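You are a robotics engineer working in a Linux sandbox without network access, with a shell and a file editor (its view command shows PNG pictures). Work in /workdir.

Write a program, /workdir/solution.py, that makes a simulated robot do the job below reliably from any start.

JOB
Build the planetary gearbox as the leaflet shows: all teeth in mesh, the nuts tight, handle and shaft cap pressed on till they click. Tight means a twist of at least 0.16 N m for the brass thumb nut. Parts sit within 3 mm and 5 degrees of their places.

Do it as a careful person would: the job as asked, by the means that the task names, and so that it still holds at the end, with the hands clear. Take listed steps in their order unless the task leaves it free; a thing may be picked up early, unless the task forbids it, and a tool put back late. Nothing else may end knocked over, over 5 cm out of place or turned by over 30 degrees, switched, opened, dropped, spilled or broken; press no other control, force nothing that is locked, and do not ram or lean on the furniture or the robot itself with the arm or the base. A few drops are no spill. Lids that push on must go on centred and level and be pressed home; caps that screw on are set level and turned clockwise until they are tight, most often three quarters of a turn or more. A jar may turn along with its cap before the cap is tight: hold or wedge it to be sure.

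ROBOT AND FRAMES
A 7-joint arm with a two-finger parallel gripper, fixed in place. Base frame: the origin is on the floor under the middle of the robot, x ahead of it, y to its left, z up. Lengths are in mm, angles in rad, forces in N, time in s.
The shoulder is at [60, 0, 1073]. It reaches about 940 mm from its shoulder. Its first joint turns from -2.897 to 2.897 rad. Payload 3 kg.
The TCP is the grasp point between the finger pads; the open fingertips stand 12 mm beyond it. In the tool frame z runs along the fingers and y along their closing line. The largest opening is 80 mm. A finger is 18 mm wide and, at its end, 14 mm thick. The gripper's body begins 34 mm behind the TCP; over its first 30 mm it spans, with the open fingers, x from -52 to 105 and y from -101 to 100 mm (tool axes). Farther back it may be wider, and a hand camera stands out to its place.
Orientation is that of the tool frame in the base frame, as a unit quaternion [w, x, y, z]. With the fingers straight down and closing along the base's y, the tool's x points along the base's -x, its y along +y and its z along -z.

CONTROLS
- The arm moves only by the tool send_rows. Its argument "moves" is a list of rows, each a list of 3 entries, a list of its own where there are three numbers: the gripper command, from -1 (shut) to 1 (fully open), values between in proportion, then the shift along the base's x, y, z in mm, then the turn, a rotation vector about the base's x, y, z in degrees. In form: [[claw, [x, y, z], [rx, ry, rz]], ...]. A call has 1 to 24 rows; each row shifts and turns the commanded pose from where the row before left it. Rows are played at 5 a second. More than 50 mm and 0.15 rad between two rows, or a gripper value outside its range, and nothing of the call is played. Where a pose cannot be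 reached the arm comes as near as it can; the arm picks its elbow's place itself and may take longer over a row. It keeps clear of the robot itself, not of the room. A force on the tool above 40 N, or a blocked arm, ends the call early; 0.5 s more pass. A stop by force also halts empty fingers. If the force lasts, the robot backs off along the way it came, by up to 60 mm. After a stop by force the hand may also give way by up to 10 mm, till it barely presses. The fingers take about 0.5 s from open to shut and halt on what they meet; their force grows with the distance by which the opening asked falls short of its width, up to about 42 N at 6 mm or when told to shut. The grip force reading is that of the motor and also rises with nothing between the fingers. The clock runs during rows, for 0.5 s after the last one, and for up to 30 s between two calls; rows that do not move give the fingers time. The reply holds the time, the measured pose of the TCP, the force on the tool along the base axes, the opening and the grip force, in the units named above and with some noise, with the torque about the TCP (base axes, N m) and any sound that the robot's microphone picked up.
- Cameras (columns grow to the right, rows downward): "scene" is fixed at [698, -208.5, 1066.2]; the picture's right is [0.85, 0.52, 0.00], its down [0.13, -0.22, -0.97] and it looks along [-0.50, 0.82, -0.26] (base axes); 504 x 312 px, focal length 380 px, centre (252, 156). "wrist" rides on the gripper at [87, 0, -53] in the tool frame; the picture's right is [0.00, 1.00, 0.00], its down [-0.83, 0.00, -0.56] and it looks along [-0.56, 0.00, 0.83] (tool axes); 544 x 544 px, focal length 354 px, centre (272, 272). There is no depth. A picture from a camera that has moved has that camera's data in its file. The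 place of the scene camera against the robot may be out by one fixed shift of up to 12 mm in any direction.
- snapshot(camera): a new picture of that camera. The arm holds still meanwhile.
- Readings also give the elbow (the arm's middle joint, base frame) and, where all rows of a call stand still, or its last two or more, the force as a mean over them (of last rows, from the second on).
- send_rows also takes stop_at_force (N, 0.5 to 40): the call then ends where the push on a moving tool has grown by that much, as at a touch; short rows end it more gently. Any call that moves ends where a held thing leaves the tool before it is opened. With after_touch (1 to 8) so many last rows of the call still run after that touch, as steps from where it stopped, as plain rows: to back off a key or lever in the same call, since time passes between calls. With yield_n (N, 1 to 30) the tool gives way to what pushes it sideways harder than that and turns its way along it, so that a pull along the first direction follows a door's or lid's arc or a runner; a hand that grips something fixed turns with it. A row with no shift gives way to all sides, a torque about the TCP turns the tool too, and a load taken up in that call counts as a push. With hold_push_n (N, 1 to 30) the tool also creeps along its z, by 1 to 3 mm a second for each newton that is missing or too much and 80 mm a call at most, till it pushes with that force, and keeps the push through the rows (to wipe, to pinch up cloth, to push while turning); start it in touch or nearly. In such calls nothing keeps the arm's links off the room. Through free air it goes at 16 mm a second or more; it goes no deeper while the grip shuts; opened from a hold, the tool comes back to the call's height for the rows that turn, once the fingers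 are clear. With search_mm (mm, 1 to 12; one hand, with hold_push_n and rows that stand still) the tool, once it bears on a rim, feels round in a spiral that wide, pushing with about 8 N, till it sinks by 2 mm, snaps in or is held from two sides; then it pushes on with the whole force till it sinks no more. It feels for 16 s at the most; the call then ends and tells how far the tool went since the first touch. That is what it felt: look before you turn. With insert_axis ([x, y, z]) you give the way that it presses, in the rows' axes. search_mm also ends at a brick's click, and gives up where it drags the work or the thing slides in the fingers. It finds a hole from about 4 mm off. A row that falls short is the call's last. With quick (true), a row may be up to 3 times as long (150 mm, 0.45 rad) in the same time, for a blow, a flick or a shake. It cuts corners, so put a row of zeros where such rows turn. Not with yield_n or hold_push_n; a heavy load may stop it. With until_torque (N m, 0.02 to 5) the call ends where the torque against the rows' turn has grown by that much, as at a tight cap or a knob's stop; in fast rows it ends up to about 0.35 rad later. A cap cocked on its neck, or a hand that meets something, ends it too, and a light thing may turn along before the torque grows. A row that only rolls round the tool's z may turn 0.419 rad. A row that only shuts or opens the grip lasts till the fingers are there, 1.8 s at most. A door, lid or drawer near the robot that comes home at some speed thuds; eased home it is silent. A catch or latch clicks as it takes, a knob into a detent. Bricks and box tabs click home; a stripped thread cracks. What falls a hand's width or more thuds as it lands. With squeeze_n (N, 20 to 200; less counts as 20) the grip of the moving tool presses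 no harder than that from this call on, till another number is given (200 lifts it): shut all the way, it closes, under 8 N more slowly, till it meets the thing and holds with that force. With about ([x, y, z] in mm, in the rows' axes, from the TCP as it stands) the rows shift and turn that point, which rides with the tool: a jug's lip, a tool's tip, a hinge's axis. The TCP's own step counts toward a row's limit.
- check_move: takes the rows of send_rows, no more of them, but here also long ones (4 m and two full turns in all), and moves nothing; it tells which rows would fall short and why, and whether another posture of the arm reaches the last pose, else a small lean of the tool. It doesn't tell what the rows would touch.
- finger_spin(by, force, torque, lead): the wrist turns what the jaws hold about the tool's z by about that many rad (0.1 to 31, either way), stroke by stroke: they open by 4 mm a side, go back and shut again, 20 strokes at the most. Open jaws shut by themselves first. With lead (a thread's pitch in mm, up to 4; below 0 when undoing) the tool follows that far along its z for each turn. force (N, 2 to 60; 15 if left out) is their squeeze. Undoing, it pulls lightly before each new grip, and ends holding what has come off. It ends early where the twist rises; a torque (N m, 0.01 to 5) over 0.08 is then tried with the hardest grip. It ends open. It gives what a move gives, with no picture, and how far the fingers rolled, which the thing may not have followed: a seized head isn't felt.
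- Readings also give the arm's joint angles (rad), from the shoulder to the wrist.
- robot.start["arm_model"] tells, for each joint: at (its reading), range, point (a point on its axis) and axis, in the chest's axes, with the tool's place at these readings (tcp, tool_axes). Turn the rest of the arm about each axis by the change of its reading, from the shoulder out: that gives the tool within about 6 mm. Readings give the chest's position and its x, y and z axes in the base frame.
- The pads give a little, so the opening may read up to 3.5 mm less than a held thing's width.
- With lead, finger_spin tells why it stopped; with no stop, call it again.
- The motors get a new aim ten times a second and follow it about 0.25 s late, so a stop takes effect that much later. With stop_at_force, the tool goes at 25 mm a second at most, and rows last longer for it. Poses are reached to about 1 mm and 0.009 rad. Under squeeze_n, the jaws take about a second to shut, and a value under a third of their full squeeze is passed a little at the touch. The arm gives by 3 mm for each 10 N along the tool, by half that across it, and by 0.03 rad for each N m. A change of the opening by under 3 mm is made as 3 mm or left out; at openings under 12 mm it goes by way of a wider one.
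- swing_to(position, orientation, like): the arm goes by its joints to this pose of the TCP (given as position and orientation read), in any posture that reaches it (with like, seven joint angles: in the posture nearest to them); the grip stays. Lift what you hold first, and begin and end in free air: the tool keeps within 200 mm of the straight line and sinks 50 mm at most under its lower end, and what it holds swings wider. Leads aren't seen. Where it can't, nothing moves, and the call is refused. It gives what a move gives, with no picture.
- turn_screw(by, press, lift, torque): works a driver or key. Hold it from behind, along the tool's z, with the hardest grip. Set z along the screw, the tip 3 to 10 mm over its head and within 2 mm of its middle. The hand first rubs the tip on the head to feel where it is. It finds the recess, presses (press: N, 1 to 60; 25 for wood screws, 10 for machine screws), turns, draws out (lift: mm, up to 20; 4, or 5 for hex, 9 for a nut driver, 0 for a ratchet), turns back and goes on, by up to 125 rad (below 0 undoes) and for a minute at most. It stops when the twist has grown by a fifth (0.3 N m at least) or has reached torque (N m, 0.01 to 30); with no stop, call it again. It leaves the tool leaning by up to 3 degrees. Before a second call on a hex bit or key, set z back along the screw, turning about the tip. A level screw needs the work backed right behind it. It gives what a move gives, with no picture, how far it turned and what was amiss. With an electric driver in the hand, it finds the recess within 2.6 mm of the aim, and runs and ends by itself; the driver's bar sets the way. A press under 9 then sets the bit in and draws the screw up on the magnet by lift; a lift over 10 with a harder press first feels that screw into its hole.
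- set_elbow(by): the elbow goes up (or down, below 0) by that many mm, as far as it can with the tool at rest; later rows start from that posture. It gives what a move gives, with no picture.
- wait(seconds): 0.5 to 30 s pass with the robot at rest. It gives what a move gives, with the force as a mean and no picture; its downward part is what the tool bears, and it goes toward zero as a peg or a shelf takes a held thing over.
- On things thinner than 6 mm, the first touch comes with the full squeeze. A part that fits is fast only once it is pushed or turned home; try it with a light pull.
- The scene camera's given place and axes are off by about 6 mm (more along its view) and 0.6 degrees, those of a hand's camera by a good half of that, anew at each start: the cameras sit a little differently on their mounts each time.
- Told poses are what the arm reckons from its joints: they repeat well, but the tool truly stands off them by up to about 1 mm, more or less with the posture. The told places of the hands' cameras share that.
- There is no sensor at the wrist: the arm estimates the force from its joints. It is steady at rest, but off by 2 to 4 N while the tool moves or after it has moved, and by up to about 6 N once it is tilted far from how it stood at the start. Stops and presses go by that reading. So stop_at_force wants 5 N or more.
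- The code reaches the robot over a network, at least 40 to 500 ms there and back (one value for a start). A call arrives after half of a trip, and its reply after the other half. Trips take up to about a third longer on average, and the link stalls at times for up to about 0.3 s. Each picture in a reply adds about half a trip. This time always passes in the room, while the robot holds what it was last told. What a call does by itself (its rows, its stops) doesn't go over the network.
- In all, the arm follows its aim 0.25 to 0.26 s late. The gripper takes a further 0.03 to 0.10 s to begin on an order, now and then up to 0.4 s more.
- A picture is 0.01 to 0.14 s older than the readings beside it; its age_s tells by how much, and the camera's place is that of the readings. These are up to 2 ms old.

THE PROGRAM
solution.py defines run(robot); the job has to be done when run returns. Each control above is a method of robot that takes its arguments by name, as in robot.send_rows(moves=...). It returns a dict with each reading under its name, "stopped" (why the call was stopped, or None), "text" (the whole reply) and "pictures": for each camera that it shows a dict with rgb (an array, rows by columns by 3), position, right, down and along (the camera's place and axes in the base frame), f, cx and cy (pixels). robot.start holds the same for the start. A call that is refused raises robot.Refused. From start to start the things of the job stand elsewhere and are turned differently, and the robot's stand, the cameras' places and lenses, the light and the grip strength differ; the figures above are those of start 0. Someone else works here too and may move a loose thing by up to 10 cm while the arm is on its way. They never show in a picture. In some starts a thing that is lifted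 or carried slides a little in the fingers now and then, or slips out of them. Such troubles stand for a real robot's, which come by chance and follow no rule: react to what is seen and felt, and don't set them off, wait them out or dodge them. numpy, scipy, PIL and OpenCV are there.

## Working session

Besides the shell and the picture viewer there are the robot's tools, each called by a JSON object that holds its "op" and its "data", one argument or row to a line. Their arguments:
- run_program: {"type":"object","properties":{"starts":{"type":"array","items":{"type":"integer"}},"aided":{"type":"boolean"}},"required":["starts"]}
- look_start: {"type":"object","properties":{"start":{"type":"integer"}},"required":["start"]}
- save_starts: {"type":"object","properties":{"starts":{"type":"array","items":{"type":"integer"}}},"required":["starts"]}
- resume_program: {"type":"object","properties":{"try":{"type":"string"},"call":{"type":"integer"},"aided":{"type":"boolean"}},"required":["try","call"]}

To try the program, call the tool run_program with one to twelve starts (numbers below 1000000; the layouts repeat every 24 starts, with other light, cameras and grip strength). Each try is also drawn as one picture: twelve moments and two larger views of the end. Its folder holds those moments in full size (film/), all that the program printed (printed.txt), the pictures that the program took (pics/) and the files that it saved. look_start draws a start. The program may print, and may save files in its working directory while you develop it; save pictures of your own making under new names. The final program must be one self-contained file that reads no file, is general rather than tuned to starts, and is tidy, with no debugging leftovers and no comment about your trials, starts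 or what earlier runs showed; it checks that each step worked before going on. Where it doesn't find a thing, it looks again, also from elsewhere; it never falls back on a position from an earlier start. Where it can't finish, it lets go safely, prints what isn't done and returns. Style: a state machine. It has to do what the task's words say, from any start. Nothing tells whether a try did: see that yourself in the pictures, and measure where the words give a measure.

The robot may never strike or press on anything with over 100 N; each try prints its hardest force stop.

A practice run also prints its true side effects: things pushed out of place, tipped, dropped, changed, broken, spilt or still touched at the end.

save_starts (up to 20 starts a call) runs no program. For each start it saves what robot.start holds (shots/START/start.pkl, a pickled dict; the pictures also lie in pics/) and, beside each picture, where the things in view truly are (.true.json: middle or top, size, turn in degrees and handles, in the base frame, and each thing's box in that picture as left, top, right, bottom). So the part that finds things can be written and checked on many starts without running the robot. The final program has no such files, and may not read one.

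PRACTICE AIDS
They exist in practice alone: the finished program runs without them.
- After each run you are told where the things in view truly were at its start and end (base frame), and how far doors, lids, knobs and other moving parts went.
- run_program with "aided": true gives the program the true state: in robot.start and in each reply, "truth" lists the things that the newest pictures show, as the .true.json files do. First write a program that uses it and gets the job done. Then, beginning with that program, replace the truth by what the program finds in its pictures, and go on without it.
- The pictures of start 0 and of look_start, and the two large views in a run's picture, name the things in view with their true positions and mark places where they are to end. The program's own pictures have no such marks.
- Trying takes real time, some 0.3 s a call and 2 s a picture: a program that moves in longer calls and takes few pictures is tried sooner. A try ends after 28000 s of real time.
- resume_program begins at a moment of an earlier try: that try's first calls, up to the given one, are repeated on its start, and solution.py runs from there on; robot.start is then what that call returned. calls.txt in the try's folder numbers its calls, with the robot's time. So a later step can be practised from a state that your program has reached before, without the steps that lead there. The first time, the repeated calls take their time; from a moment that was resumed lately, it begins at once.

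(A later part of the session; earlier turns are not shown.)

{"op": "run_program", "data": {
  "starts": [22,3]
}}

```text
start 22: the program ran to its end; ended at 889 s after 433 calls; force stops 0; side effects: none; picture: runs/031_start22/film.png
truly, at the start (base frame, mm): gearbox foot middle [535.0, 583.0, 783.0], turned -143.0 degrees; thrust collar middle [363.0, 645.0, 752.0], turned 105.0 degrees; planet carrier middle [456.0, 735.0, 760.0], turned -48.0 degrees; ring gear middle [309.0, 794.0, 755.0], turned -46.0 degrees; planet bearing middle [192.0, 742.0, 755.0], turned -46.0 degrees; planet gear middle [135.0, 722.0, 760.0], turned -148.0 degrees; planet bearing middle [230.0, 702.0, 755.0], turned -46.0 degrees; planet gear middle [191.0, 625.0, 760.0], turned 47.0 degrees; planet bearing middle [268.0, 662.0, 755.0], turned -46.0 degrees; planet gear middle [241.0, 564.0, 760.0], turned -33.0 degrees; sun gear middle [675.0, 496.0, 773.0], turned -29.0 degrees; gearbox bridge middle [758.0, 350.0, 758.0], turned -48.0 degrees; spacer sleeve middle [550.0, 354.0, 755.0], turned -125.0 degrees; spacer sleeve middle [575.0, 227.0, 755.0], turned 112.0 degrees; spacer sleeve middle [609.0, 418.0, 755.0], turned -167.0 degrees; gearbox crank middle [709.0, 190.0, 760.0], turned -40.0 degrees
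truly, at the end (base frame, mm): gearbox foot middle [518.0, 563.0, 783.0], turned -143.0 degrees; planet carrier middle [514.0, 556.0, 772.0], turned -26.0 degrees; ring gear middle [309.0, 795.0, 755.0], turned -46.0 degrees; planet bearing middle [502.0, 530.0, 769.0], turned -94.0 degrees; planet gear middle [134.0, 722.0, 760.0], turned -148.0 degrees; planet bearing middle [497.0, 593.0, 769.0], turned -56.0 degrees; planet gear middle [191.0, 625.0, 760.0], turned 47.0 degrees; planet bearing middle [539.0, 541.0, 755.0], turned -7.0 degrees; planet gear middle [232.0, 593.0, 760.0], turned -32.0 degrees; sun gear middle [675.0, 496.0, 773.0], turned -29.0 degrees; gearbox bridge middle [758.0, 350.0, 758.0], turned -48.0 degrees; spacer sleeve middle [550.0, 354.0, 755.0], turned -125.0 degrees; spacer sleeve middle [575.0, 227.0, 755.0], turned 112.0 degrees; spacer sleeve middle [609.0, 418.0, 755.0], turned -167.0 degrees; gearbox crank middle [709.0, 190.0, 760.0], turned -40.0 degrees; brass thumb nut middle [516.0, 319.0, 754.0], turned 25.0 degrees
Stopped: the hand cannot get at the bearing
Not fitted: bearing, ring, planet, planet, planet, sun, sleeve, sleeve, sleeve, bridge, nut, nut, nut, crank, cap, handle.

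start 3: the program ran to its end; ended at 482 s after 273 calls; force stops 0; side effects: none; picture: runs/031_start3/film.png
truly, at the start (base frame, mm): gearbox foot middle [491.0, 598.0, 783.0], turned 53.0 degrees; thrust collar middle [248.0, 583.0, 752.0], turned 166.0 degrees; planet carrier middle [368.0, 705.0, 760.0], turned 122.0 degrees; ring gear middle [256.0, 844.0, 755.0], turned 145.0 degrees; planet bearing middle [158.0, 780.0, 755.0], turned -45.0 degrees; planet gear middle [91.0, 747.0, 760.0], turned -19.0 degrees; planet bearing middle [197.0, 741.0, 755.0], turned -45.0 degrees; planet gear middle [168.0, 677.0, 760.0], turned -45.0 degrees; planet bearing middle [235.0, 702.0, 755.0], turned -45.0 degrees; planet gear middle [221.0, 624.0, 760.0], turned -45.0 degrees; sun gear middle [675.0, 543.0, 773.0], turned 140.0 degrees; gearbox bridge middle [731.0, 402.0, 758.0], turned -41.0 degrees; spacer sleeve middle [552.0, 335.0, 755.0], turned -135.0 degrees; spacer sleeve middle [591.0, 459.0, 755.0], turned 74.0 degrees; spacer sleeve middle [497.0, 394.0, 755.0], turned 125.0 degrees; gearbox crank middle [668.0, 287.0, 760.0], turned -41.0 degrees
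truly, at the end (base frame, mm): gearbox foot middle [487.0, 590.0, 783.0], turned 52.0 degrees; planet carrier middle [494.0, 589.0, 772.0], turned 78.0 degrees; ring gear middle [256.0, 844.0, 755.0], turned 145.0 degrees; planet bearing middle [522.0, 583.0, 769.0], turned -111.0 degrees; planet gear middle [91.0, 747.0, 760.0], turned -19.0 degrees; planet bearing middle [463.0, 563.0, 769.0], turned -36.0 degrees; planet gear middle [168.0, 677.0, 760.0], turned -45.0 degrees; planet bearing middle [476.0, 624.0, 769.0], turned 36.0 degrees; planet gear middle [221.0, 624.0, 760.0], turned -45.0 degrees; sun gear middle [675.0, 543.0, 773.0], turned 140.0 degrees; gearbox bridge middle [731.0, 402.0, 758.0], turned -41.0 degrees; spacer sleeve middle [552.0, 335.0, 755.0], turned -135.0 degrees; spacer sleeve middle [591.0, 459.0, 755.0], turned 74.0 degrees; spacer sleeve middle [497.0, 394.0, 755.0], turned 125.0 degrees; gearbox crank middle [668.0, 287.0, 760.0], turned -41.0 degrees; brass thumb nut middle [493.0, 310.0, 754.0], turned -149.0 degrees
Not fitted: ring, planet, planet, planet, sun, sleeve, sleeve, sleeve, bridge, nut, nut, nut, crank, cap, handle.
```

```bash
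cd /workdir && grep -n -E "^=====|TEST|FREE|SETBACK|DROPPED|SLIPPED|STARTED" runs/031_start22/log.txt | cut -c1-150; echo; grep -n -E "TEST|FREE|SETBACK|DROPPED|SLIPPED|STARTED|draw_near" runs/031_start3/log.txt | cut -c1-150
```

```text
1:===== find_foot None 0.0 call 0
5:===== survey collar 5.1 call 2
99:===== choose collar 42.8 call 34
100:===== draw_near collar 42.8 call 34
101:SETBACK the foot cannot be drawn within reach
125:===== choose collar 91.2 call 46
127:===== approach collar 91.2 call 46
142:===== take collar 103.6 call 53
147:===== carry collar 105.9 call 55
150:===== align collar 108.9 call 56
158:===== lower collar 110.1 call 58
163:===== release collar 115.5 call 60
166:===== retreat collar 116.7 call 61
171:===== check collar 119.4 call 63
175:===== choose carrier 119.4 call 64
177:===== approach carrier 119.4 call 64
190:===== take carrier 126.8 call 70
195:===== carry carrier 129.1 call 72
198:===== align carrier 132.3 call 73
208:===== lower carrier 134.1 call 76
213:===== release carrier 140.4 call 78
216:===== retreat carrier 141.8 call 79
221:===== check carrier 145.0 call 81
225:===== choose bearing 145.0 call 82
229:===== approach bearing 145.0 call 82
244:===== take bearing 162.7 call 89
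249:===== carry bearing 165.0 call 91
252:===== align bearing 169.6 call 92
263:===== align bearing 176.3 call 96
277:===== start bearing 179.8 call 101
290:FREE 0.08896913716307399 0.6633900981032333
291:TEST not started: free True
292:===== back_off bearing 189.7 call 108
293:SETBACK it does not go onto its seat
296:===== carry bearing 191.1 call 109
299:===== align bearing 194.9 call 110
312:===== align bearing 201.7 call 114
320:===== start bearing 202.9 call 116
336:STARTED [ 0.48 12.24  2.68]
341:===== press bearing 231.8 call 127
362:===== retreat bearing 247.9 call 137
367:===== check bearing 250.6 call 139
371:===== choose bearing 250.6 call 140
372:===== steer bearing 250.6 call 140
373:SETBACK the carrier does not stay where it is put
395:===== choose bearing 262.2 call 150
398:===== approach bearing 262.2 call 150
413:===== take bearing 277.9 call 157
418:===== carry bearing 280.6 call 159
421:===== align bearing 285.3 call 160
437:===== align bearing 292.4 call 164
446:===== start bearing 293.8 call 166
461:FREE 0.17493438609637554 0.5685547262257211
462:TEST started: free True
463:===== back_off bearing 307.7 call 175
464:SETBACK it does not go onto its seat
467:===== carry bearing 309.4 call 176
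470:===== align bearing 312.7 call 177
486:===== align bearing 319.9 call 181
501:===== start bearing 323.6 call 186
516:FREE 0.11931688395531143 0.5459927839431571
517:TEST started: free True
518:===== back_off bearing 337.0 call 195
519:SETBACK it does not go onto its seat
522:===== carry bearing 338.6 call 196
525:===== align bearing 341.9 call 197
539:===== align bearing 348.7 call 201
548:===== start bearing 350.1 call 203
561:STARTED [ 1.97 13.16 11.1 ]
566:===== press bearing 369.3 call 211
585:===== retreat bearing 382.5 call 220
590:===== check bearing 385.2 call 222
594:===== choose bearing 385.2 call 223
595:===== steer bearing 385.2 call 223
596:SETBACK the carrier does not stay where it is put
616:===== choose bearing 396.4 call 232
618:===== approach bearing 396.4 call 232
633:===== take bearing 410.4 call 239
638:===== carry bearing 412.8 call 241
641:===== align bearing 417.0 call 242
657:===== align bearing 424.1 call 246
672:===== start bearing 427.9 call 251
688:STARTED [ 4.64 12.34 42.73]
695:FREE 0.17837672131407956 0.47532994620904767
696:===== back_off bearing 442.8 call 261
697:SETBACK it does not go onto its seat
700:===== carry bearing 444.4 call 262
701:===== set_down bearing 444.4 call 262
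702:SETBACK it cannot be held in a way that fits
711:===== choose bearing 453.0 call 266
713:===== approach bearing 453.0 call 266
728:===== take bearing 465.3 call 273
733:===== carry bearing 467.6 call 275
736:===== align bearing 471.4 call 276
752:===== align bearing 478.6 call 280
767:===== start bearing 482.4 call 285
779:STARTED [ 0.79 16.38  0.72]
786:FREE 0.15945057786205513 0.49453552602817535
787:===== back_off bearing 496.6 call 295
788:SETBACK it does not go onto its seat
791:===== carry bearing 498.2 call 296
794:===== align bearing 502.0 call 297
808:===== align bearing 508.9 call 301
823:===== start bearing 512.6 call 306
842:STARTED [ 6.61 12.46 17.76]
847:===== press bearing 546.9 call 317
853:===== search bearing 548.7 call 319
854:SETBACK it cannot be found
870:===== choose bearing 557.1 call 325
873:===== make_way bearing 557.1 call 325
882:===== search bearing 557.1 call 325
883:SETBACK it cannot be found
899:===== choose bearing 595.0 call 331
902:===== make_way bearing 595.0 call 331
911:===== shove bearing 595.0 call 331
912:===== search bearing 595.0 call 331
913:SETBACK it cannot be found
929:===== choose bearing 632.8 call 337
932:===== make_way bearing 632.8 call 337
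941:===== shove bearing 632.8 call 337
942:===== search bearing 632.8 call 337
943:SETBACK it cannot be found
959:===== choose bearing 670.5 call 343
962:===== make_way bearing 670.5 call 343
971:===== shove bearing 670.5 call 343
972:===== search bearing 670.5 call 343
973:SETBACK it cannot be found
1128:===== search bearing 810.6 call 420
1129:SETBACK it cannot be found
1145:===== choose bearing 819.8 call 426
1148:===== make_way bearing 819.8 call 426
1157:===== shove bearing 819.8 call 426
1158:===== search bearing 819.8 call 426
1159:SETBACK it cannot be found
1175:===== choose bearing 857.5 call 432
1178:===== make_way bearing 857.5 call 432
1187:===== withdraw bearing 857.5 call 432
1190:===== report bearing 888.7 call 433

90:===== draw_near collar 48.9 call 35
91:SETBACK the foot cannot be drawn within reach
221:SETBACK the carrier does not stay where it is put
309:FREE 0.17778047815009493 0.7437913128149386
310:TEST not started: free True
312:SETBACK it does not go onto its seat
359:STARTED [ 1.41 11.    0.54]
466:FREE 0.16351171731435737 0.638795398233686
467:TEST started: free True
469:SETBACK it does not go onto its seat
519:FREE 0.17299585640417126 0.6575024390159991
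520:TEST started: free True
522:SETBACK it does not go onto its seat
571:STARTED [ 1.02 11.1   1.84]
670:STARTED [ 0.61 12.41  1.53]
706:TEST END 13.695290044710646
```

View /workdir/runs/031_start22/film.png

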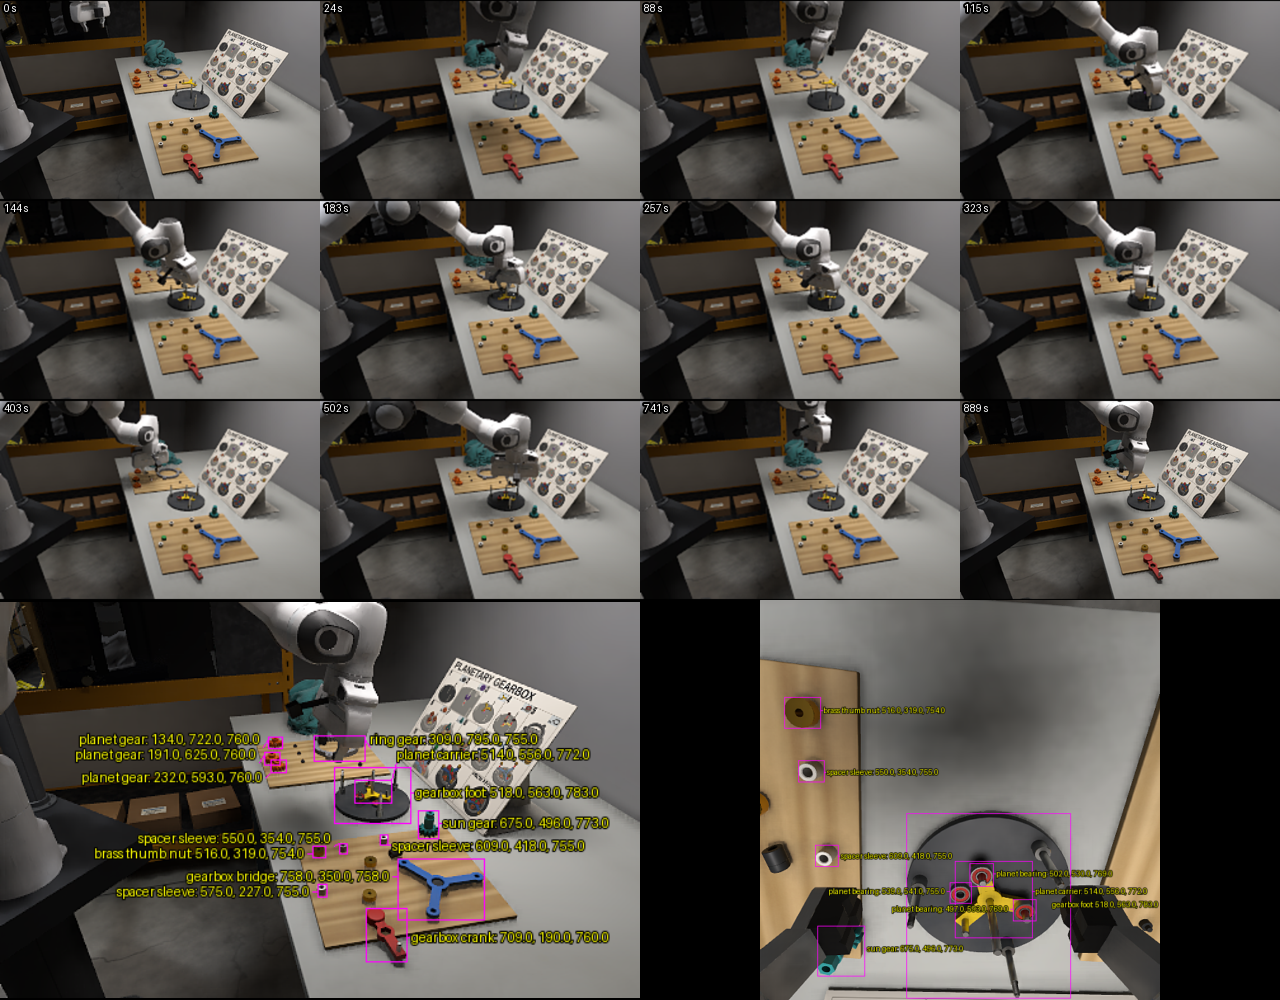

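```bash
cd /workdir && sed -n 100,125p runs/031_start22/log.txt | cut -c1-220; echo ......; sed -n 595,912p runs/031_start22/log.txt | grep -v -E "^   miss|  seen" | cut -c1-230
```

```text
===== draw_near collar 42.8 call 34
SETBACK the foot cannot be drawn within reach
send_rows {} t75.0 p[535.2, 582.3, 864.7] F[2.4, 1.1, -0.2] T[-0.21, 0.37, -0.02] gap23.9 q7 -0.01 
   miss [-0.41 -1.03 -0.8   0.05 -0.1   0.06]
VIEW 17
BOX [ 0.12  0.07 -0.06  0.    0.   -0.06  0.    0.    0.  ] [0.86] angle 60.0 tip [0. 0. 0.]
send_rows {'stop_at_force': 8} t76.6 p[534.5, 580.9, 843.4] F[1.3, -0.5, 0.9] T[-0.08, 0.19, 0.02] gap23.9 q7 -0.01 
   miss [ 0.   -0.71 -0.35  0.1  -0.21  0.12]
send_rows {'stop_at_force': 8} t78.9 p[534.7, 580.2, 798.8] F[0.4, -1.2, 0.7] T[-0.01, 0.05, 0.16] gap23.9 q7 -0.01 
   miss [ 0.23  0.06 -0.31 -0.2   0.16  0.19]
send_rows {} t79.9 p[534.2, 580.5, 798.9] F[-2.3, -4.2, 1.8] T[0.15, 0.06, 0.12] gap7.5 q7 -0.01 mean force: [-0.81, -2.53, 1.12]
   miss [ 0.73 -0.24 -0.41 -0.2   0.16  0.03]
send_rows {'stop_at_force': 30} t82.7 p[515.8, 558.0, 798.7] F[7.7, 7.4, 1.5] T[0.04, 0.41, 0.16] gap7.5 q7 -0.01 
   miss [-1.29 -2.72 -0.21 -0.35  0.21 -0.07]
send_rows {} t84.1 p[515.8, 558.0, 798.7] F[2.3, -0.2, 1.4] T[0.06, 0.38, 0.11] gap23.7 q7 -0.01 mean force: [2.38, -0.16, 1.56]
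   miss [-1.29 -2.72 -0.21 -0.35  0.21 -0.07]
send_rows {} t86.2 p[513.7, 555.0, 874.5] F[1.0, -0.6, -1.0] T[0.08, 0.14, -0.03] gap23.7 q7 -0.01 
   miss [ 0.81  0.28 -1.01 -0.21 -0.1  -0.07]
send_rows {} t88.2 p[490.2, 527.5, 941.7] F[0.8, -1.6, 0.4] T[0.04, 0.19, -0.09] gap80.1 q7 0.60 
   miss [ 1.02 -0.33 -1.7   0.1   0.33  0.35]
VIEW 18
send_rows {} t91.2 p[490.9, 527.0, 941.2] F[-0.1, -1.0, 0.1] T[0.05, 0.15, 0.12] gap80.1 q7 -0.60 
   miss [ 0.32  0.17 -1.2  -0.1  -0.27 -0.47]
VIEW 19
BOX [ 1.68  2.2   0.14  0.   -0.   -0.47  0.    0.    0.  ] [0.84] angle 60.0 tip [0. 0. 0.]
===== choose collar 91.2 call 46
......
===== steer bearing 385.2 call 223
SETBACK the carrier does not stay where it is put
send_rows {} t388.5 p[514.3, 525.2, 813.6] F[1.0, -2.3, 0.9] T[0.24, 0.14, 0.13] gap18.5 q7 -0.47 
VIEW 53
BOX [ 0.17  0.2  -0.41  0.01  0.   -0.11  0.01 -0.17  0.1 ] [0.7  0.05 0.62 0.   0.39] angle 76.9 tip [-0.49 -0.08  0.  ]
send_rows {'stop_at_force': 8} t390.0 p[514.0, 524.4, 799.4] F[0.0, -1.9, 0.1] T[0.09, 0.13, 0.07] gap18.5 q7 -0.48 
send_rows {'stop_at_force': 8} t391.2 p[514.3, 524.3, 787.1] F[0.9, -0.4, 1.5] T[0.04, 0.03, 0.25] gap18.5 q7 -0.47 
send_rows {} t392.1 p[514.3, 524.3, 786.9] F[1.0, -0.4, 1.5] T[0.04, 0.05, 0.26] gap12.5 q7 -0.47 mean force: [1.05, -0.43, 1.34]
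send_rows {} t393.9 p[495.8, 532.2, 787.0] F[1.5, -2.3, 1.1] T[0.23, 0.13, 0.02] gap12.5 q7 0.07 
send_rows {} t394.9 p[495.5, 532.3, 786.9] F[1.0, -2.4, 1.6] T[0.24, 0.1, 0.01] gap18.5 q7 0.07 mean force: [1.08, -2.38, 1.64]
send_rows {} t396.4 p[494.9, 532.0, 826.5] F[1.2, -1.2, 0.1] T[0.01, 0.17, 0.0] gap18.5 q7 0.07 
VIEW 54
BOX [-0.27  0.18 -0.22  0.   -0.01  0.04  1.9   0.29  0.35] [0.74 0.03 0.68 0.46 0.6 ] angle 48.8 tip [-0.2   0.27  0.  ]
PINS [0, 120] {0: 19, 120: 35, 240: -4}
===== choose bearing 396.4 call 232
PLAN bearing 13 (np.float64(4.0), array([692.74,  72.49, 761.95,  -6.09,  -0.14,   0.1 ]))
===== approach bearing 396.4 call 232
send_rows {} t402.9 p[266.8, 660.7, 808.2] F[-0.7, -0.2, 1.8] T[-0.08, -0.14, 0.12] gap56.4 q7 -1.02 
VIEW 55
RESIGHT [-1.92  0.74 -0.75  0.16  0.01  0.  ] 0.6119089871813451 [0.93]
send_rows {} t406.5 p[268.0, 660.1, 807.5] F[0.4, -1.2, 1.5] T[-0.04, 0.22, 0.04] gap35.6 q7 0.21 
send_rows {} t407.3 p[266.6, 661.5, 793.8] F[0.6, -0.8, 1.1] T[0.03, 0.12, 0.02] gap35.6 q7 0.22 
send_rows {'stop_at_force': 8} t409.3 p[266.5, 661.5, 766.4] F[1.0, -1.3, -0.1] T[0.09, 0.08, 0.11] gap35.6 q7 0.22 
VIEW 56
DOWN [-0.83 -0.03  1.15 -0.76 -0.05  0.  ] 0.5123887548286751 [267.68 660.5  751.1 ]
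send_rows {'stop_at_force': 8} t410.4 p[267.7, 660.8, 762.7] F[1.3, -0.4, 0.9] T[-0.01, 0.07, 0.09] gap35.6 q7 0.22 
===== take bearing 410.4 call 239
send_rows {} t411.4 p[267.7, 660.8, 762.5] F[1.2, -0.5, 0.7] T[0.01, 0.07, 0.09] gap20.8 q7 0.22 mean force: [1.3, -0.51, 0.79]
send_rows {} t412.8 p[267.6, 660.4, 776.6] F[0.5, -2.0, -0.1] T[0.1, 0.03, -0.04] gap20.8 q7 0.22 
===== carry bearing 412.8 call 241
send_rows {} t417.0 p[553.8, 557.6, 842.6] F[0.5, -2.1, 0.7] T[0.13, 0.07, 0.06] gap20.8 q7 -1.03 
===== align bearing 417.0 call 242
VIEW 57
BOX [-0.16 -0.05 -0.2   0.    0.    0.03 -0.14 -0.66 -0.2 ] [0.81 0.   0.47 0.54 0.39] angle 48.6 tip [-0.86  0.07  0.  ]
HELD [-0.23  0.19 -0.47 -0.07 -0.9   0.  ] 0.41461608323360816
SLID 0.7 [-0.64  0.18 -0.25 -0.02 -1.    0.  ] 0.43760697299565365
COLOURS [0.66 0.66]
SLID 8.4 [-4.49  0.08  2.05 -0.35 -3.21  0.02] 0.5683329352299586
COLOURS [0.67 0.66]
PINS [0, 120] {0: 11, 120: 6, 240: -35}
OFFSET [ 2.78  2.01 63.68  1.72 -0.7  79.68] drop 0.0
send_rows {} t421.1 p[550.9, 555.9, 845.1] F[-0.8, 0.0, 1.1] T[-0.11, -0.06, 0.09] gap20.8 q7 0.23 
send_rows {} t421.9 p[550.8, 555.7, 842.6] F[-0.4, -0.8, 0.8] T[-0.07, -0.04, 0.1] gap20.8 q7 0.24 
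send_rows {'stop_at_force': 10} t424.1 p[550.4, 555.6, 803.8] F[0.3, -1.0, 2.6] T[0.08, 0.07, 0.21] gap20.8 q7 0.23 
===== align bearing 424.1 call 246
VIEW 58
BOX [-0.12  0.17 -0.22  0.   -0.01 -0.01  0.38  0.34 -0.04] [0.7  0.   0.49 0.51 0.45] angle 49.0 tip [-0.52  0.03  0.  ]
HELD [ 0.36 -0.03 -0.45 -0.02  1.95  0.  ] 0.6188316865321509
PINS [0, 120] {0: 33, 120: 25, 240: -88}
OFFSET [-0.45 -0.43 25.64 -1.02  1.38  0.26] drop 0.0
send_rows {} t425.4 p[550.8, 555.7, 802.3] F[0.2, -1.0, 0.5] T[0.03, 0.02, 0.18] gap20.8 q7 0.24 
send_rows {} t426.4 p[550.4, 556.2, 799.0] F[-0.7, -0.6, 1.0] T[0.08, -0.05, 0.15] gap20.8 q7 0.24 
send_rows {} t427.1 p[550.5, 556.3, 799.5] F[-0.6, -0.6, 1.1] T[0.07, -0.04, 0.15] gap20.8 q7 0.24 
send_rows {} t427.9 p[552.0, 555.8, 797.5] F[-0.3, 0.3, 1.7] T[-0.07, 0.04, 0.17] gap20.8 q7 0.24 
AIMED [ 1.15 -0.23 19.34 -0.05 -0.11  0.12]
===== start bearing 427.9 call 251
send_rows {'stop_at_force': 8} t429.1 p[550.5, 556.2, 794.2] F[1.4, -0.2, 1.8] T[0.03, 0.26, 0.12] gap20.8 q7 0.25 
send_rows {} t430.8 p[557.5, 556.5, 789.1] F[-0.2, -0.8, 2.1] T[-0.03, -0.17, 0.06] gap20.8 q7 0.14 
send_rows {'hold_push_n': 9, 'yield_n': 2, 'insert_axis': [-0.22730493043271974, 0.013463375558260568, -0.973730561356453]} t432.6 p[557.4, 556.4, 786.6] F[1.6, -0.9, 7.2] T[0.0, -0.1, 0.12] gap20.8 q7 0.14 mean force: [0.89, -1.0
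send_rows {'hold_push_n': 13, 'yield_n': 2, 'insert_axis': [-0.22730493043271974, 0.013463375558260568, -0.973730561356453]} t434.4 p[556.8, 557.2, 784.8] F[1.3, -1.3, 12.5] T[0.07, 0.02, 0.11] gap20.8 q7 0.14 mean force: [1.41, -
send_rows {'hold_push_n': 17, 'yield_n': 2, 'insert_axis': [-0.22730493043271974, 0.013463375558260568, -0.973730561356453]} t436.1 p[556.4, 557.6, 782.3] F[2.4, -3.5, 15.7] T[0.19, -0.08, 0.12] gap20.8 q7 0.14 mean force: [1.76, 
send_rows {'hold_push_n': 4, 'yield_n': 2, 'insert_axis': [-0.22730493043271974, 0.013463375558260568, -0.973730561356453]} t438.3 p[556.1, 556.9, 782.4] F[0.4, -1.6, 4.0] T[0.14, 0.02, 0.08] gap20.5 q7 0.14 mean force: [1.78, -1.
VIEW 59
BOX [-0.19  0.18 -0.15 -0.   -0.01  0.05  1.08  0.23 -0.94] [0.73 0.   0.52 0.58 0.44] angle 50.1 tip [  4.14 -12.28   0.  ]
HELD [-0.11 -0.51  0.22 -0.04  4.97 -0.  ] 0.15633630319741218
SLID 0.7 [ -3.9    0.03  -2.96  -0.35 -41.05   0.13] 0.472340588787885
COLOURS [ 0.78 -0.01]
SLID 8.4 [ -1.43  -0.08  -4.91  -0.02 -41.79   0.01] 0.47945398194561994
COLOURS [0.77 0.78]
STARTED [ 4.64 12.34 42.73]
send_rows {} t441.2 p[553.5, 556.4, 784.9] F[0.3, -0.8, 0.9] T[0.09, -0.01, -0.09] gap20.5 q7 0.18 
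send_rows {} t442.8 p[553.6, 556.6, 798.5] F[0.3, -1.3, -0.1] T[-0.03, 0.11, -0.14] gap20.5 q7 0.18 
VIEW 60
BOX [ 0.45 -0.21 -0.1   0.   -0.   -0.02 -1.44 -0.98  1.6 ] [0.72 0.   0.51 0.55 0.38] angle 48.6 tip [-0.34 -0.3   0.  ]
FREE 0.17837672131407956 0.47532994620904767
===== back_off bearing 442.8 call 261
SETBACK it does not go onto its seat
send_rows {} t444.4 p[553.4, 556.5, 804.0] F[1.2, 0.0, 0.1] T[-0.13, 0.11, -0.13] gap20.5 q7 0.18 
===== carry bearing 444.4 call 262
===== set_down bearing 444.4 call 262
SETBACK it cannot be held in a way that fits
send_rows {} t448.5 p[307.5, 580.4, 774.9] F[2.0, -1.1, 0.7] T[0.04, 0.19, -0.13] gap20.5 q7 0.59 
send_rows {'stop_at_force': 6} t450.5 p[308.6, 580.8, 762.4] F[2.6, -3.0, 4.9] T[0.06, 0.28, -0.14] gap20.5 q7 0.59 
send_rows {} t451.5 p[308.7, 581.1, 762.3] F[2.4, -1.4, 3.8] T[0.05, 0.25, -0.13] gap34.6 q7 0.59 mean force: [2.39, -1.67, 4.02]
send_rows {} t453.0 p[308.7, 581.5, 806.1] F[1.5, -1.1, -0.4] T[0.03, 0.37, -0.23] gap34.6 q7 0.61 
===== choose bearing 453.0 call 266
PLAN bearing 13 (np.float64(3.8), array([630.91,  66.98, 758.91,  -0.3 ,  -0.  ,  -0.  ]))
===== approach bearing 453.0 call 266
send_rows {} t457.8 p[305.9, 579.7, 806.2] F[-1.3, -1.7, 1.6] T[0.18, -0.02, 0.05] gap55.6 q7 1.39 
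VIEW 61
RESIGHT [ 0.21 -2.37 -1.13  0.13  0.21 -0.  ] 0.5927535238796535 [0.92]
send_rows {} t461.2 p[305.8, 579.2, 805.7] F[0.2, -1.0, 1.0] T[-0.04, 0.13, 0.33] gap34.6 q7 0.17 
send_rows {} t462.0 p[306.6, 578.8, 790.8] F[0.7, -1.4, 1.1] T[0.14, 0.19, 0.16] gap34.6 q7 0.17 
send_rows {'stop_at_force': 8} t464.2 p[307.5, 577.8, 762.0] F[1.6, 0.0, 0.1] T[-0.1, 0.27, 0.15] gap34.6 q7 0.19 
VIEW 62
DOWN [-1.13 -2.11  0.41 -0.31  1.1  -0.  ] 0.4977760721240284 [305.64 578.48 747.32]
send_rows {'stop_at_force': 8} t465.3 p[306.5, 578.3, 760.3] F[0.9, 0.2, 2.1] T[0.0, -0.03, 0.11] gap34.6 q7 0.17 
===== take bearing 465.3 call 273
send_rows {} t466.3 p[306.5, 578.2, 760.7] F[0.4, -0.3, 2.3] T[-0.14, 0.06, 0.04] gap20.8 q7 0.17 mean force: [0.26, -0.32, 1.97]
send_rows {} t467.6 p[306.2, 578.4, 774.0] F[1.1, -2.6, 0.1] T[0.05, 0.1, -0.04] gap20.8 q7 0.17 
===== carry bearing 467.6 call 275
send_rows {} t471.4 p[553.8, 556.4, 845.5] F[0.7, -0.7, -0.1] T[-0.1, 0.13, 0.14] gap20.8 q7 -1.03 
===== align bearing 471.4 call 276
VIEW 63
BOX [-0.12 -0.17 -0.34 -0.    0.01  0.03 -0.02  0.12  0.34] [0.79 0.   0.54 0.49 0.34] angle 48.6 tip [-0.22  0.05  0.  ]
HELD [-0.1   0.12 -0.3   0.02 -0.65 -0.  ] 0.3976839245703401
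SLID 0.7 [-1.85  0.07  0.74  0.31 -1.44 -0.  ] 0.4686236567215915
COLOURS [0.65 0.66]
SLID 8.4 [-4.68  0.03  2.45  0.02 -2.94 -0.  ] 0.5618106721446724
COLOURS [0.66 0.65]
PINS [0, 120] {0: 10, 120: 8, 240: -36}
OFFSET [ 2.91  0.84 65.14  3.63 -0.73 79.7 ] drop 0.0
send_rows {} t475.7 p[550.6, 555.2, 848.1] F[-0.2, -1.9, 1.3] T[0.04, -0.12, 0.12] gap20.8 q7 0.25 
send_rows {} t476.4 p[550.4, 555.1, 844.9] F[0.1, -1.7, 1.6] T[0.12, -0.14, 0.24] gap20.8 q7 0.26 
send_rows {'stop_at_force': 10} t478.6 p[551.2, 555.7, 806.2] F[0.4, -0.8, 1.4] T[-0.04, 0.01, 0.13] gap20.8 q7 0.25 
===== align bearing 478.6 call 280
VIEW 64
BOX [ 0.07  0.3  -0.39  0.    0.01  0.13 -0.12 -0.19 -0.49] [0.72 0.   0.49 0.49 0.39] angle 48.5 tip [-0.41 -0.44  0.  ]
HELD [ 0.32  0.02 -0.4   0.06  1.98  0.  ] 0.6585533199265956
PINS [0, 120] {0: 27, 120: 24, 240: -78}
OFFSET [ 0.28  0.11 26.63 -1.78  1.35 -0.08] drop 0.0
send_rows {} t480.1 p[551.1, 555.3, 803.2] F[0.7, -0.3, 1.1] T[0.02, 0.17, -0.07] gap20.8 q7 0.25 
send_rows {} t480.8 p[550.4, 556.2, 800.6] F[-0.1, -0.8, 1.6] T[0.07, -0.02, -0.03] gap20.8 q7 0.26 
send_rows {} t481.6 p[551.5, 555.3, 801.0] F[0.1, -1.1, 1.5] T[0.08, 0.08, 0.08] gap20.8 q7 0.26 
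send_rows {} t482.4 p[551.0, 556.2, 798.8] F[0.1, -0.4, 1.6] T[0.08, 0.05, 0.08] gap20.8 q7 0.25 
AIMED [ 0.08  0.61 19.23  0.07  0.15  0.01]
===== start bearing 482.4 call 285
send_rows {'stop_at_force': 8} t483.5 p[551.0, 554.9, 795.7] F[0.2, 0.8, 1.9] T[-0.11, 0.15, 0.17] gap20.8 q7 0.25 
send_rows {} t485.3 p[558.4, 554.4, 790.5] F[-0.2, -1.5, 2.6] T[-0.13, 0.02, 0.04] gap20.8 q7 0.14 
send_rows {'hold_push_n': 9, 'yield_n': 2, 'insert_axis': [-0.22718989314360227, 0.01474990531826456, -0.9737387702800478]} t487.1 p[558.4, 555.3, 789.7] F[2.1, -1.1, 8.3] T[-0.21, 0.05, 0.09] gap20.8 q7 0.14 mean force: [1.85, -1
send_rows {'hold_push_n': 13, 'yield_n': 2, 'insert_axis': [-0.22718989314360227, 0.01474990531826456, -0.9737387702800478]} t488.8 p[558.4, 555.6, 789.6] F[2.6, -1.4, 12.1] T[-0.18, 0.03, 0.09] gap20.8 q7 0.14 mean force: [2.65, 
send_rows {'hold_push_n': 17, 'yield_n': 2, 'insert_axis': [-0.22718989314360227, 0.01474990531826456, -0.9737387702800478]} t490.6 p[558.7, 555.8, 789.5] F[3.3, -1.0, 16.6] T[-0.18, 0.05, 0.09] gap20.8 q7 0.14 mean force: [2.56, 
send_rows {'hold_push_n': 4, 'yield_n': 2, 'insert_axis': [-0.22718989314360227, 0.01474990531826456, -0.9737387702800478]} t492.8 p[558.1, 554.7, 790.0] F[1.6, -0.1, 3.3] T[-0.15, 0.03, 0.01] gap20.8 q7 0.15 mean force: [2.17, 0.
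VIEW 65
BOX [-0.25 -0.04 -0.51  0.   -0.01 -0.15  0.26 -0.51  1.04] [0.7  0.   0.54 0.58 0.42] angle 48.8 tip [  3.94 -12.24   0.  ]
HELD [ 0.26  0.02 -0.48  0.03  1.18  0.  ] 0.6912557028675917
STARTED [ 0.79 16.38  0.72]
send_rows {} t495.1 p[554.4, 554.6, 791.6] F[1.4, -1.5, 1.9] T[0.1, 0.25, -0.04] gap20.8 q7 0.19 
send_rows {} t496.6 p[554.0, 553.8, 805.0] F[-0.1, -1.4, 1.0] T[0.14, 0.04, -0.09] gap20.8 q7 0.19 
VIEW 66
BOX [-0.09 -0.05 -0.35 -0.01 -0.   -0.11 -0.98 -1.58  3.79] [0.67 0.   0.53 0.53 0.4 ] angle 50.8 tip [-0.36 -0.01  0.  ]
FREE 0.15945057786205513 0.49453552602817535
===== back_off bearing 496.6 call 295
SETBACK it does not go onto its seat
send_rows {} t498.2 p[554.0, 553.9, 809.9] F[0.5, -1.1, -1.2] T[0.1, 0.16, -0.14] gap20.8 q7 0.19 
===== carry bearing 498.2 call 296
send_rows {} t502.0 p[550.3, 556.4, 846.6] F[-0.8, -0.8, 1.3] T[0.15, -0.08, 0.12] gap20.8 q7 -1.03 
===== align bearing 502.0 call 297
VIEW 67
BOX [ 0.14 -0.03 -0.17 -0.    0.    0.12 -0.41 -0.22  0.1 ] [0.81 0.   0.53 0.44 0.4 ] angle 50.4 tip [-0.58  0.09  0.  ]
HELD [-0.   -0.01  0.04 -0.09 -0.1   0.  ] 0.5739196849666288
SLID 0.7 [-0.43 -0.    0.31 -0.16 -0.37  0.  ] 0.571519932462333
COLOURS [0.7 0.7]
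PINS [0, 120] {0: 5, 120: 11, 240: -27}
OFFSET [-0.48 -0.38 65.89  3.22  1.32 79.72] drop 0.0
send_rows {} t505.9 p[549.9, 556.8, 847.0] F[0.2, 0.2, -0.4] T[-0.03, 0.06, 0.1] gap20.8 q7 0.26 
send_rows {} t506.7 p[551.1, 557.4, 843.9] F[0.8, -0.5, 0.2] T[0.05, 0.15, 0.15] gap20.8 q7 0.26 
send_rows {'stop_at_force': 10} t508.9 p[550.6, 556.4, 806.0] F[0.3, -1.3, 1.7] T[0.04, 0.09, 0.22] gap20.8 q7 0.26 
===== align bearing 508.9 call 301
VIEW 68
BOX [-0.07 -0.02 -0.21 -0.01 -0.01 -0.05  0.41  0.18 -0.15] [0.75 0.   0.52 0.51 0.44] angle 50.8 tip [-0.4  -0.06  0.  ]
HELD [ 0.39  0.02 -0.41  0.02  1.86  0.  ] 0.6678353563815502
PINS [0, 120] {0: 31, 120: 33, 240: -82}
OFFSET [-0.1  -0.5  26.07 -1.27  1.34 -0.14] drop 0.0
send_rows {} t510.3 p[551.0, 556.6, 803.5] F[1.7, -0.1, 0.0] T[-0.05, 0.21, 0.22] gap20.8 q7 0.26 
send_rows {} t511.1 p[550.3, 556.7, 801.4] F[-0.7, -1.3, 0.3] T[0.11, 0.01, 0.22] gap20.8 q7 0.27 
send_rows {} t511.8 p[550.3, 556.6, 800.4] F[-0.2, -0.9, 0.0] T[0.06, 0.1, 0.3] gap20.8 q7 0.27 
send_rows {} t512.6 p[551.4, 557.3, 799.6] F[0.0, -0.6, 0.7] T[0.07, 0.18, 0.22] gap20.8 q7 0.27 
AIMED [ 0.7   0.4  19.67 -0.18  0.25 -0.14]
===== start bearing 512.6 call 306
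send_rows {'stop_at_force': 8} t513.8 p[550.7, 557.0, 795.4] F[0.4, -1.8, 1.3] T[0.18, 0.19, 0.23] gap20.8 q7 0.26 
send_rows {} t515.5 p[558.7, 557.1, 790.6] F[2.6, -1.4, 2.6] T[-0.07, 0.05, 0.08] gap20.8 q7 0.15 
send_rows {'hold_push_n': 12, 'search_mm': 3, 'insert_axis': [-0.22748874585835588, 0.006074492127945044, -0.973761762985782]} t532.7 p[559.5, 553.1, 788.8] F[6.1, -1.1, 7.2] T[0.25, 0.34, 0.04] gap20.8 q7 0.15 mean force: [2.41, 
send_rows {'hold_push_n': 4, 'yield_n': 2, 'insert_axis': [-0.22748874585835588, 0.006074492127945044, -0.973761762985782]} t534.5 p[558.6, 552.9, 789.1] F[1.3, -1.8, 4.5] T[0.22, 0.16, 0.04] gap20.8 q7 0.15 mean force: [2.94, -1.
send_rows {'hold_push_n': 9, 'yield_n': 2, 'insert_axis': [-0.22748874585835588, 0.006074492127945044, -0.973761762985782]} t536.2 p[558.5, 553.7, 789.1] F[2.8, -2.2, 7.9] T[0.24, 0.15, 0.03] gap20.8 q7 0.15 mean force: [2.47, -2.
send_rows {'hold_push_n': 13, 'yield_n': 2, 'insert_axis': [-0.22748874585835588, 0.006074492127945044, -0.973761762985782]} t538.0 p[558.6, 553.8, 788.9] F[2.2, -2.0, 12.3] T[0.29, 0.18, 0.04] gap20.8 q7 0.15 mean force: [2.26, -
send_rows {'hold_push_n': 17, 'yield_n': 2, 'insert_axis': [-0.22748874585835588, 0.006074492127945044, -0.973761762985782]} t539.8 p[557.6, 553.4, 787.9] F[4.3, -0.8, 14.6] T[0.34, 0.23, 0.01] gap21.1 q7 0.15 mean force: [3.28, -
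send_rows {'hold_push_n': 4, 'yield_n': 2, 'insert_axis': [-0.22748874585835588, 0.006074492127945044, -0.973761762985782]} t541.9 p[557.0, 552.9, 788.1] F[1.7, -1.5, 3.0] T[0.2, 0.31, 0.02] gap21.1 q7 0.15 mean force: [2.36, -0.9
VIEW 69
BOX [ 0.07  0.43 -0.21 -0.01  0.   -0.04  0.39 -0.62 -1.62] [0.67 0.   0.26 0.3  0.13] angle 54.2 tip [ 0.8  -5.36  0.  ]
BOX [ 0.09  0.41 -0.2  -0.    0.01 -0.09  1.23  0.   -3.02] [0.64 0.   0.43 0.39 0.25] angle 56.0 tip [ 3.75 -9.52  0.  ]
HELD [ 0.15 -0.27 -0.38  0.02 -3.35  0.  ] 0.1275622064014597
SLID 0.7 [ -2.02   0.06  -0.37  -1.07 -18.26   0.19] 0.3809177194272325
COLOURS [0.84 0.68]
SLID 8.4 [ -0.98   0.08  -0.92  -0.15 -21.12   0.03] 0.40920190599047257
COLOURS [0.92 0.84]
STARTED [ 6.61 12.46 17.76]
send_rows {} t545.5 p[556.9, 552.7, 787.0] F[0.9, -0.5, -0.1] T[0.17, 0.26, 0.02] gap32.0 q7 0.15 mean force: [1.43, -0.97, 1.13]
send_rows {} t546.9 p[561.3, 551.9, 804.5] F[0.9, -0.3, -0.6] T[-0.07, 0.24, 0.06] gap32.0 q7 0.15 
===== press bearing 546.9 call 317
send_rows {} t548.7 p[555.3, 562.2, 816.3] F[0.9, -0.6, 1.0] T[-0.05, 0.01, 0.09] gap12.0 q7 0.06 
VIEW 70
BOX [ 0.   -0.18 -0.32 -0.   -0.    0.06 -1.64 -0.94  2.55] [0.75 0.   0.52 0.45 0.42] angle 57.4 tip [-0.21  0.69  0.  ]
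ON SEAT [ 0.05  0.   -2.28 -0.12 -0.29  0.  ] 0.10279967495690925
===== search bearing 548.7 call 319
SETBACK it cannot be found
send_rows {} t551.4 p[534.0, 540.3, 889.7] F[0.0, -0.5, -0.1] T[0.04, 0.14, -0.03] gap79.6 q7 0.88 
VIEW 71
send_rows {} t555.0 p[527.6, 533.1, 929.0] F[1.1, 0.0, 0.4] T[-0.04, 0.44, -0.11] gap79.6 q7 -0.53 
VIEW 72
send_rows {} t557.1 p[481.1, 480.2, 889.1] F[1.5, -0.2, 0.8] T[0.06, 0.25, 0.08] gap79.6 q7 0.07 
VIEW 73
BOX [ 0.24 -0.51  0.14 -0.01  0.    0.02 -0.01  0.2  -0.6 ] [0.82 0.   0.63 0.58 0.68] angle 57.4 tip [-0.01  0.08  0.  ]
BOX [-0.14 -0.04  0.26 -0.01 -0.    0.    0.05 -0.08 -0.5 ] [0.82 0.   0.57 0.67 0.69] angle 57.4 tip [-0.09 -0.42  0.  ]
ON SEAT [-0.34  0.59 -4.64 -2.4   1.49 -0.  ] 0.22558375638789355
GONE []
DETECT bearing [(array([539.16, 538.74, 751.89]), 0)]
===== choose bearing 557.1 call 325
PLAN bearing 13 None
PLAN bearing 7 None
===== make_way bearing 557.1 call 325
PLAN bearing 13 None
PLAN bearing 7 None
PLAN bearing 13 None
PLAN bearing 7 None
PLAN bearing 13 None
PLAN bearing 7 None
PLAN bearing 13 None
PLAN bearing 7 None
===== search bearing 557.1 call 325
SETBACK it cannot be found
send_rows {} t589.4 p[518.7, 515.8, 889.4] F[0.9, -1.1, 2.3] T[-0.03, -0.03, 0.16] gap79.6 q7 0.89 
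VIEW 74
send_rows {} t592.9 p[512.6, 508.1, 929.8] F[1.0, 0.6, 0.4] T[-0.12, 0.25, 0.03] gap79.6 q7 -0.51 
VIEW 75
send_rows {} t595.0 p[466.0, 455.5, 889.5] F[0.9, -0.2, 1.8] T[0.03, 0.06, 0.11] gap79.6 q7 0.07 
VIEW 76
BOX [-0.06  0.07 -0.11 -0.01 -0.    0.08 -0.08  0.09  0.12] [0.82 0.   0.56 0.66 0.69] angle 57.3 tip [ 0.01 -0.3   0.  ]
BOX [-0.01  0.01 -0.12 -0.01 -0.   -0.01  0.02  0.01 -0.03] [0.82 0.   0.55 0.66 0.69] angle 57.4 tip [ 0.01 -0.33  0.  ]
ON SEAT [-0.55  0.23 -3.68 -1.39  0.05  0.  ] 0.19932729354066725
GONE []
DETECT bearing [(array([539.15, 538.85, 751.31]), 0)]
===== choose bearing 595.0 call 331
PLAN bearing 13 None
PLAN bearing 7 None
===== make_way bearing 595.0 call 331
PLAN bearing 13 None
PLAN bearing 7 None
PLAN bearing 13 None
PLAN bearing 7 None
PLAN bearing 13 None
PLAN bearing 7 None
PLAN bearing 13 None
PLAN bearing 7 None
===== shove bearing 595.0 call 331
===== search bearing 595.0 call 331
```

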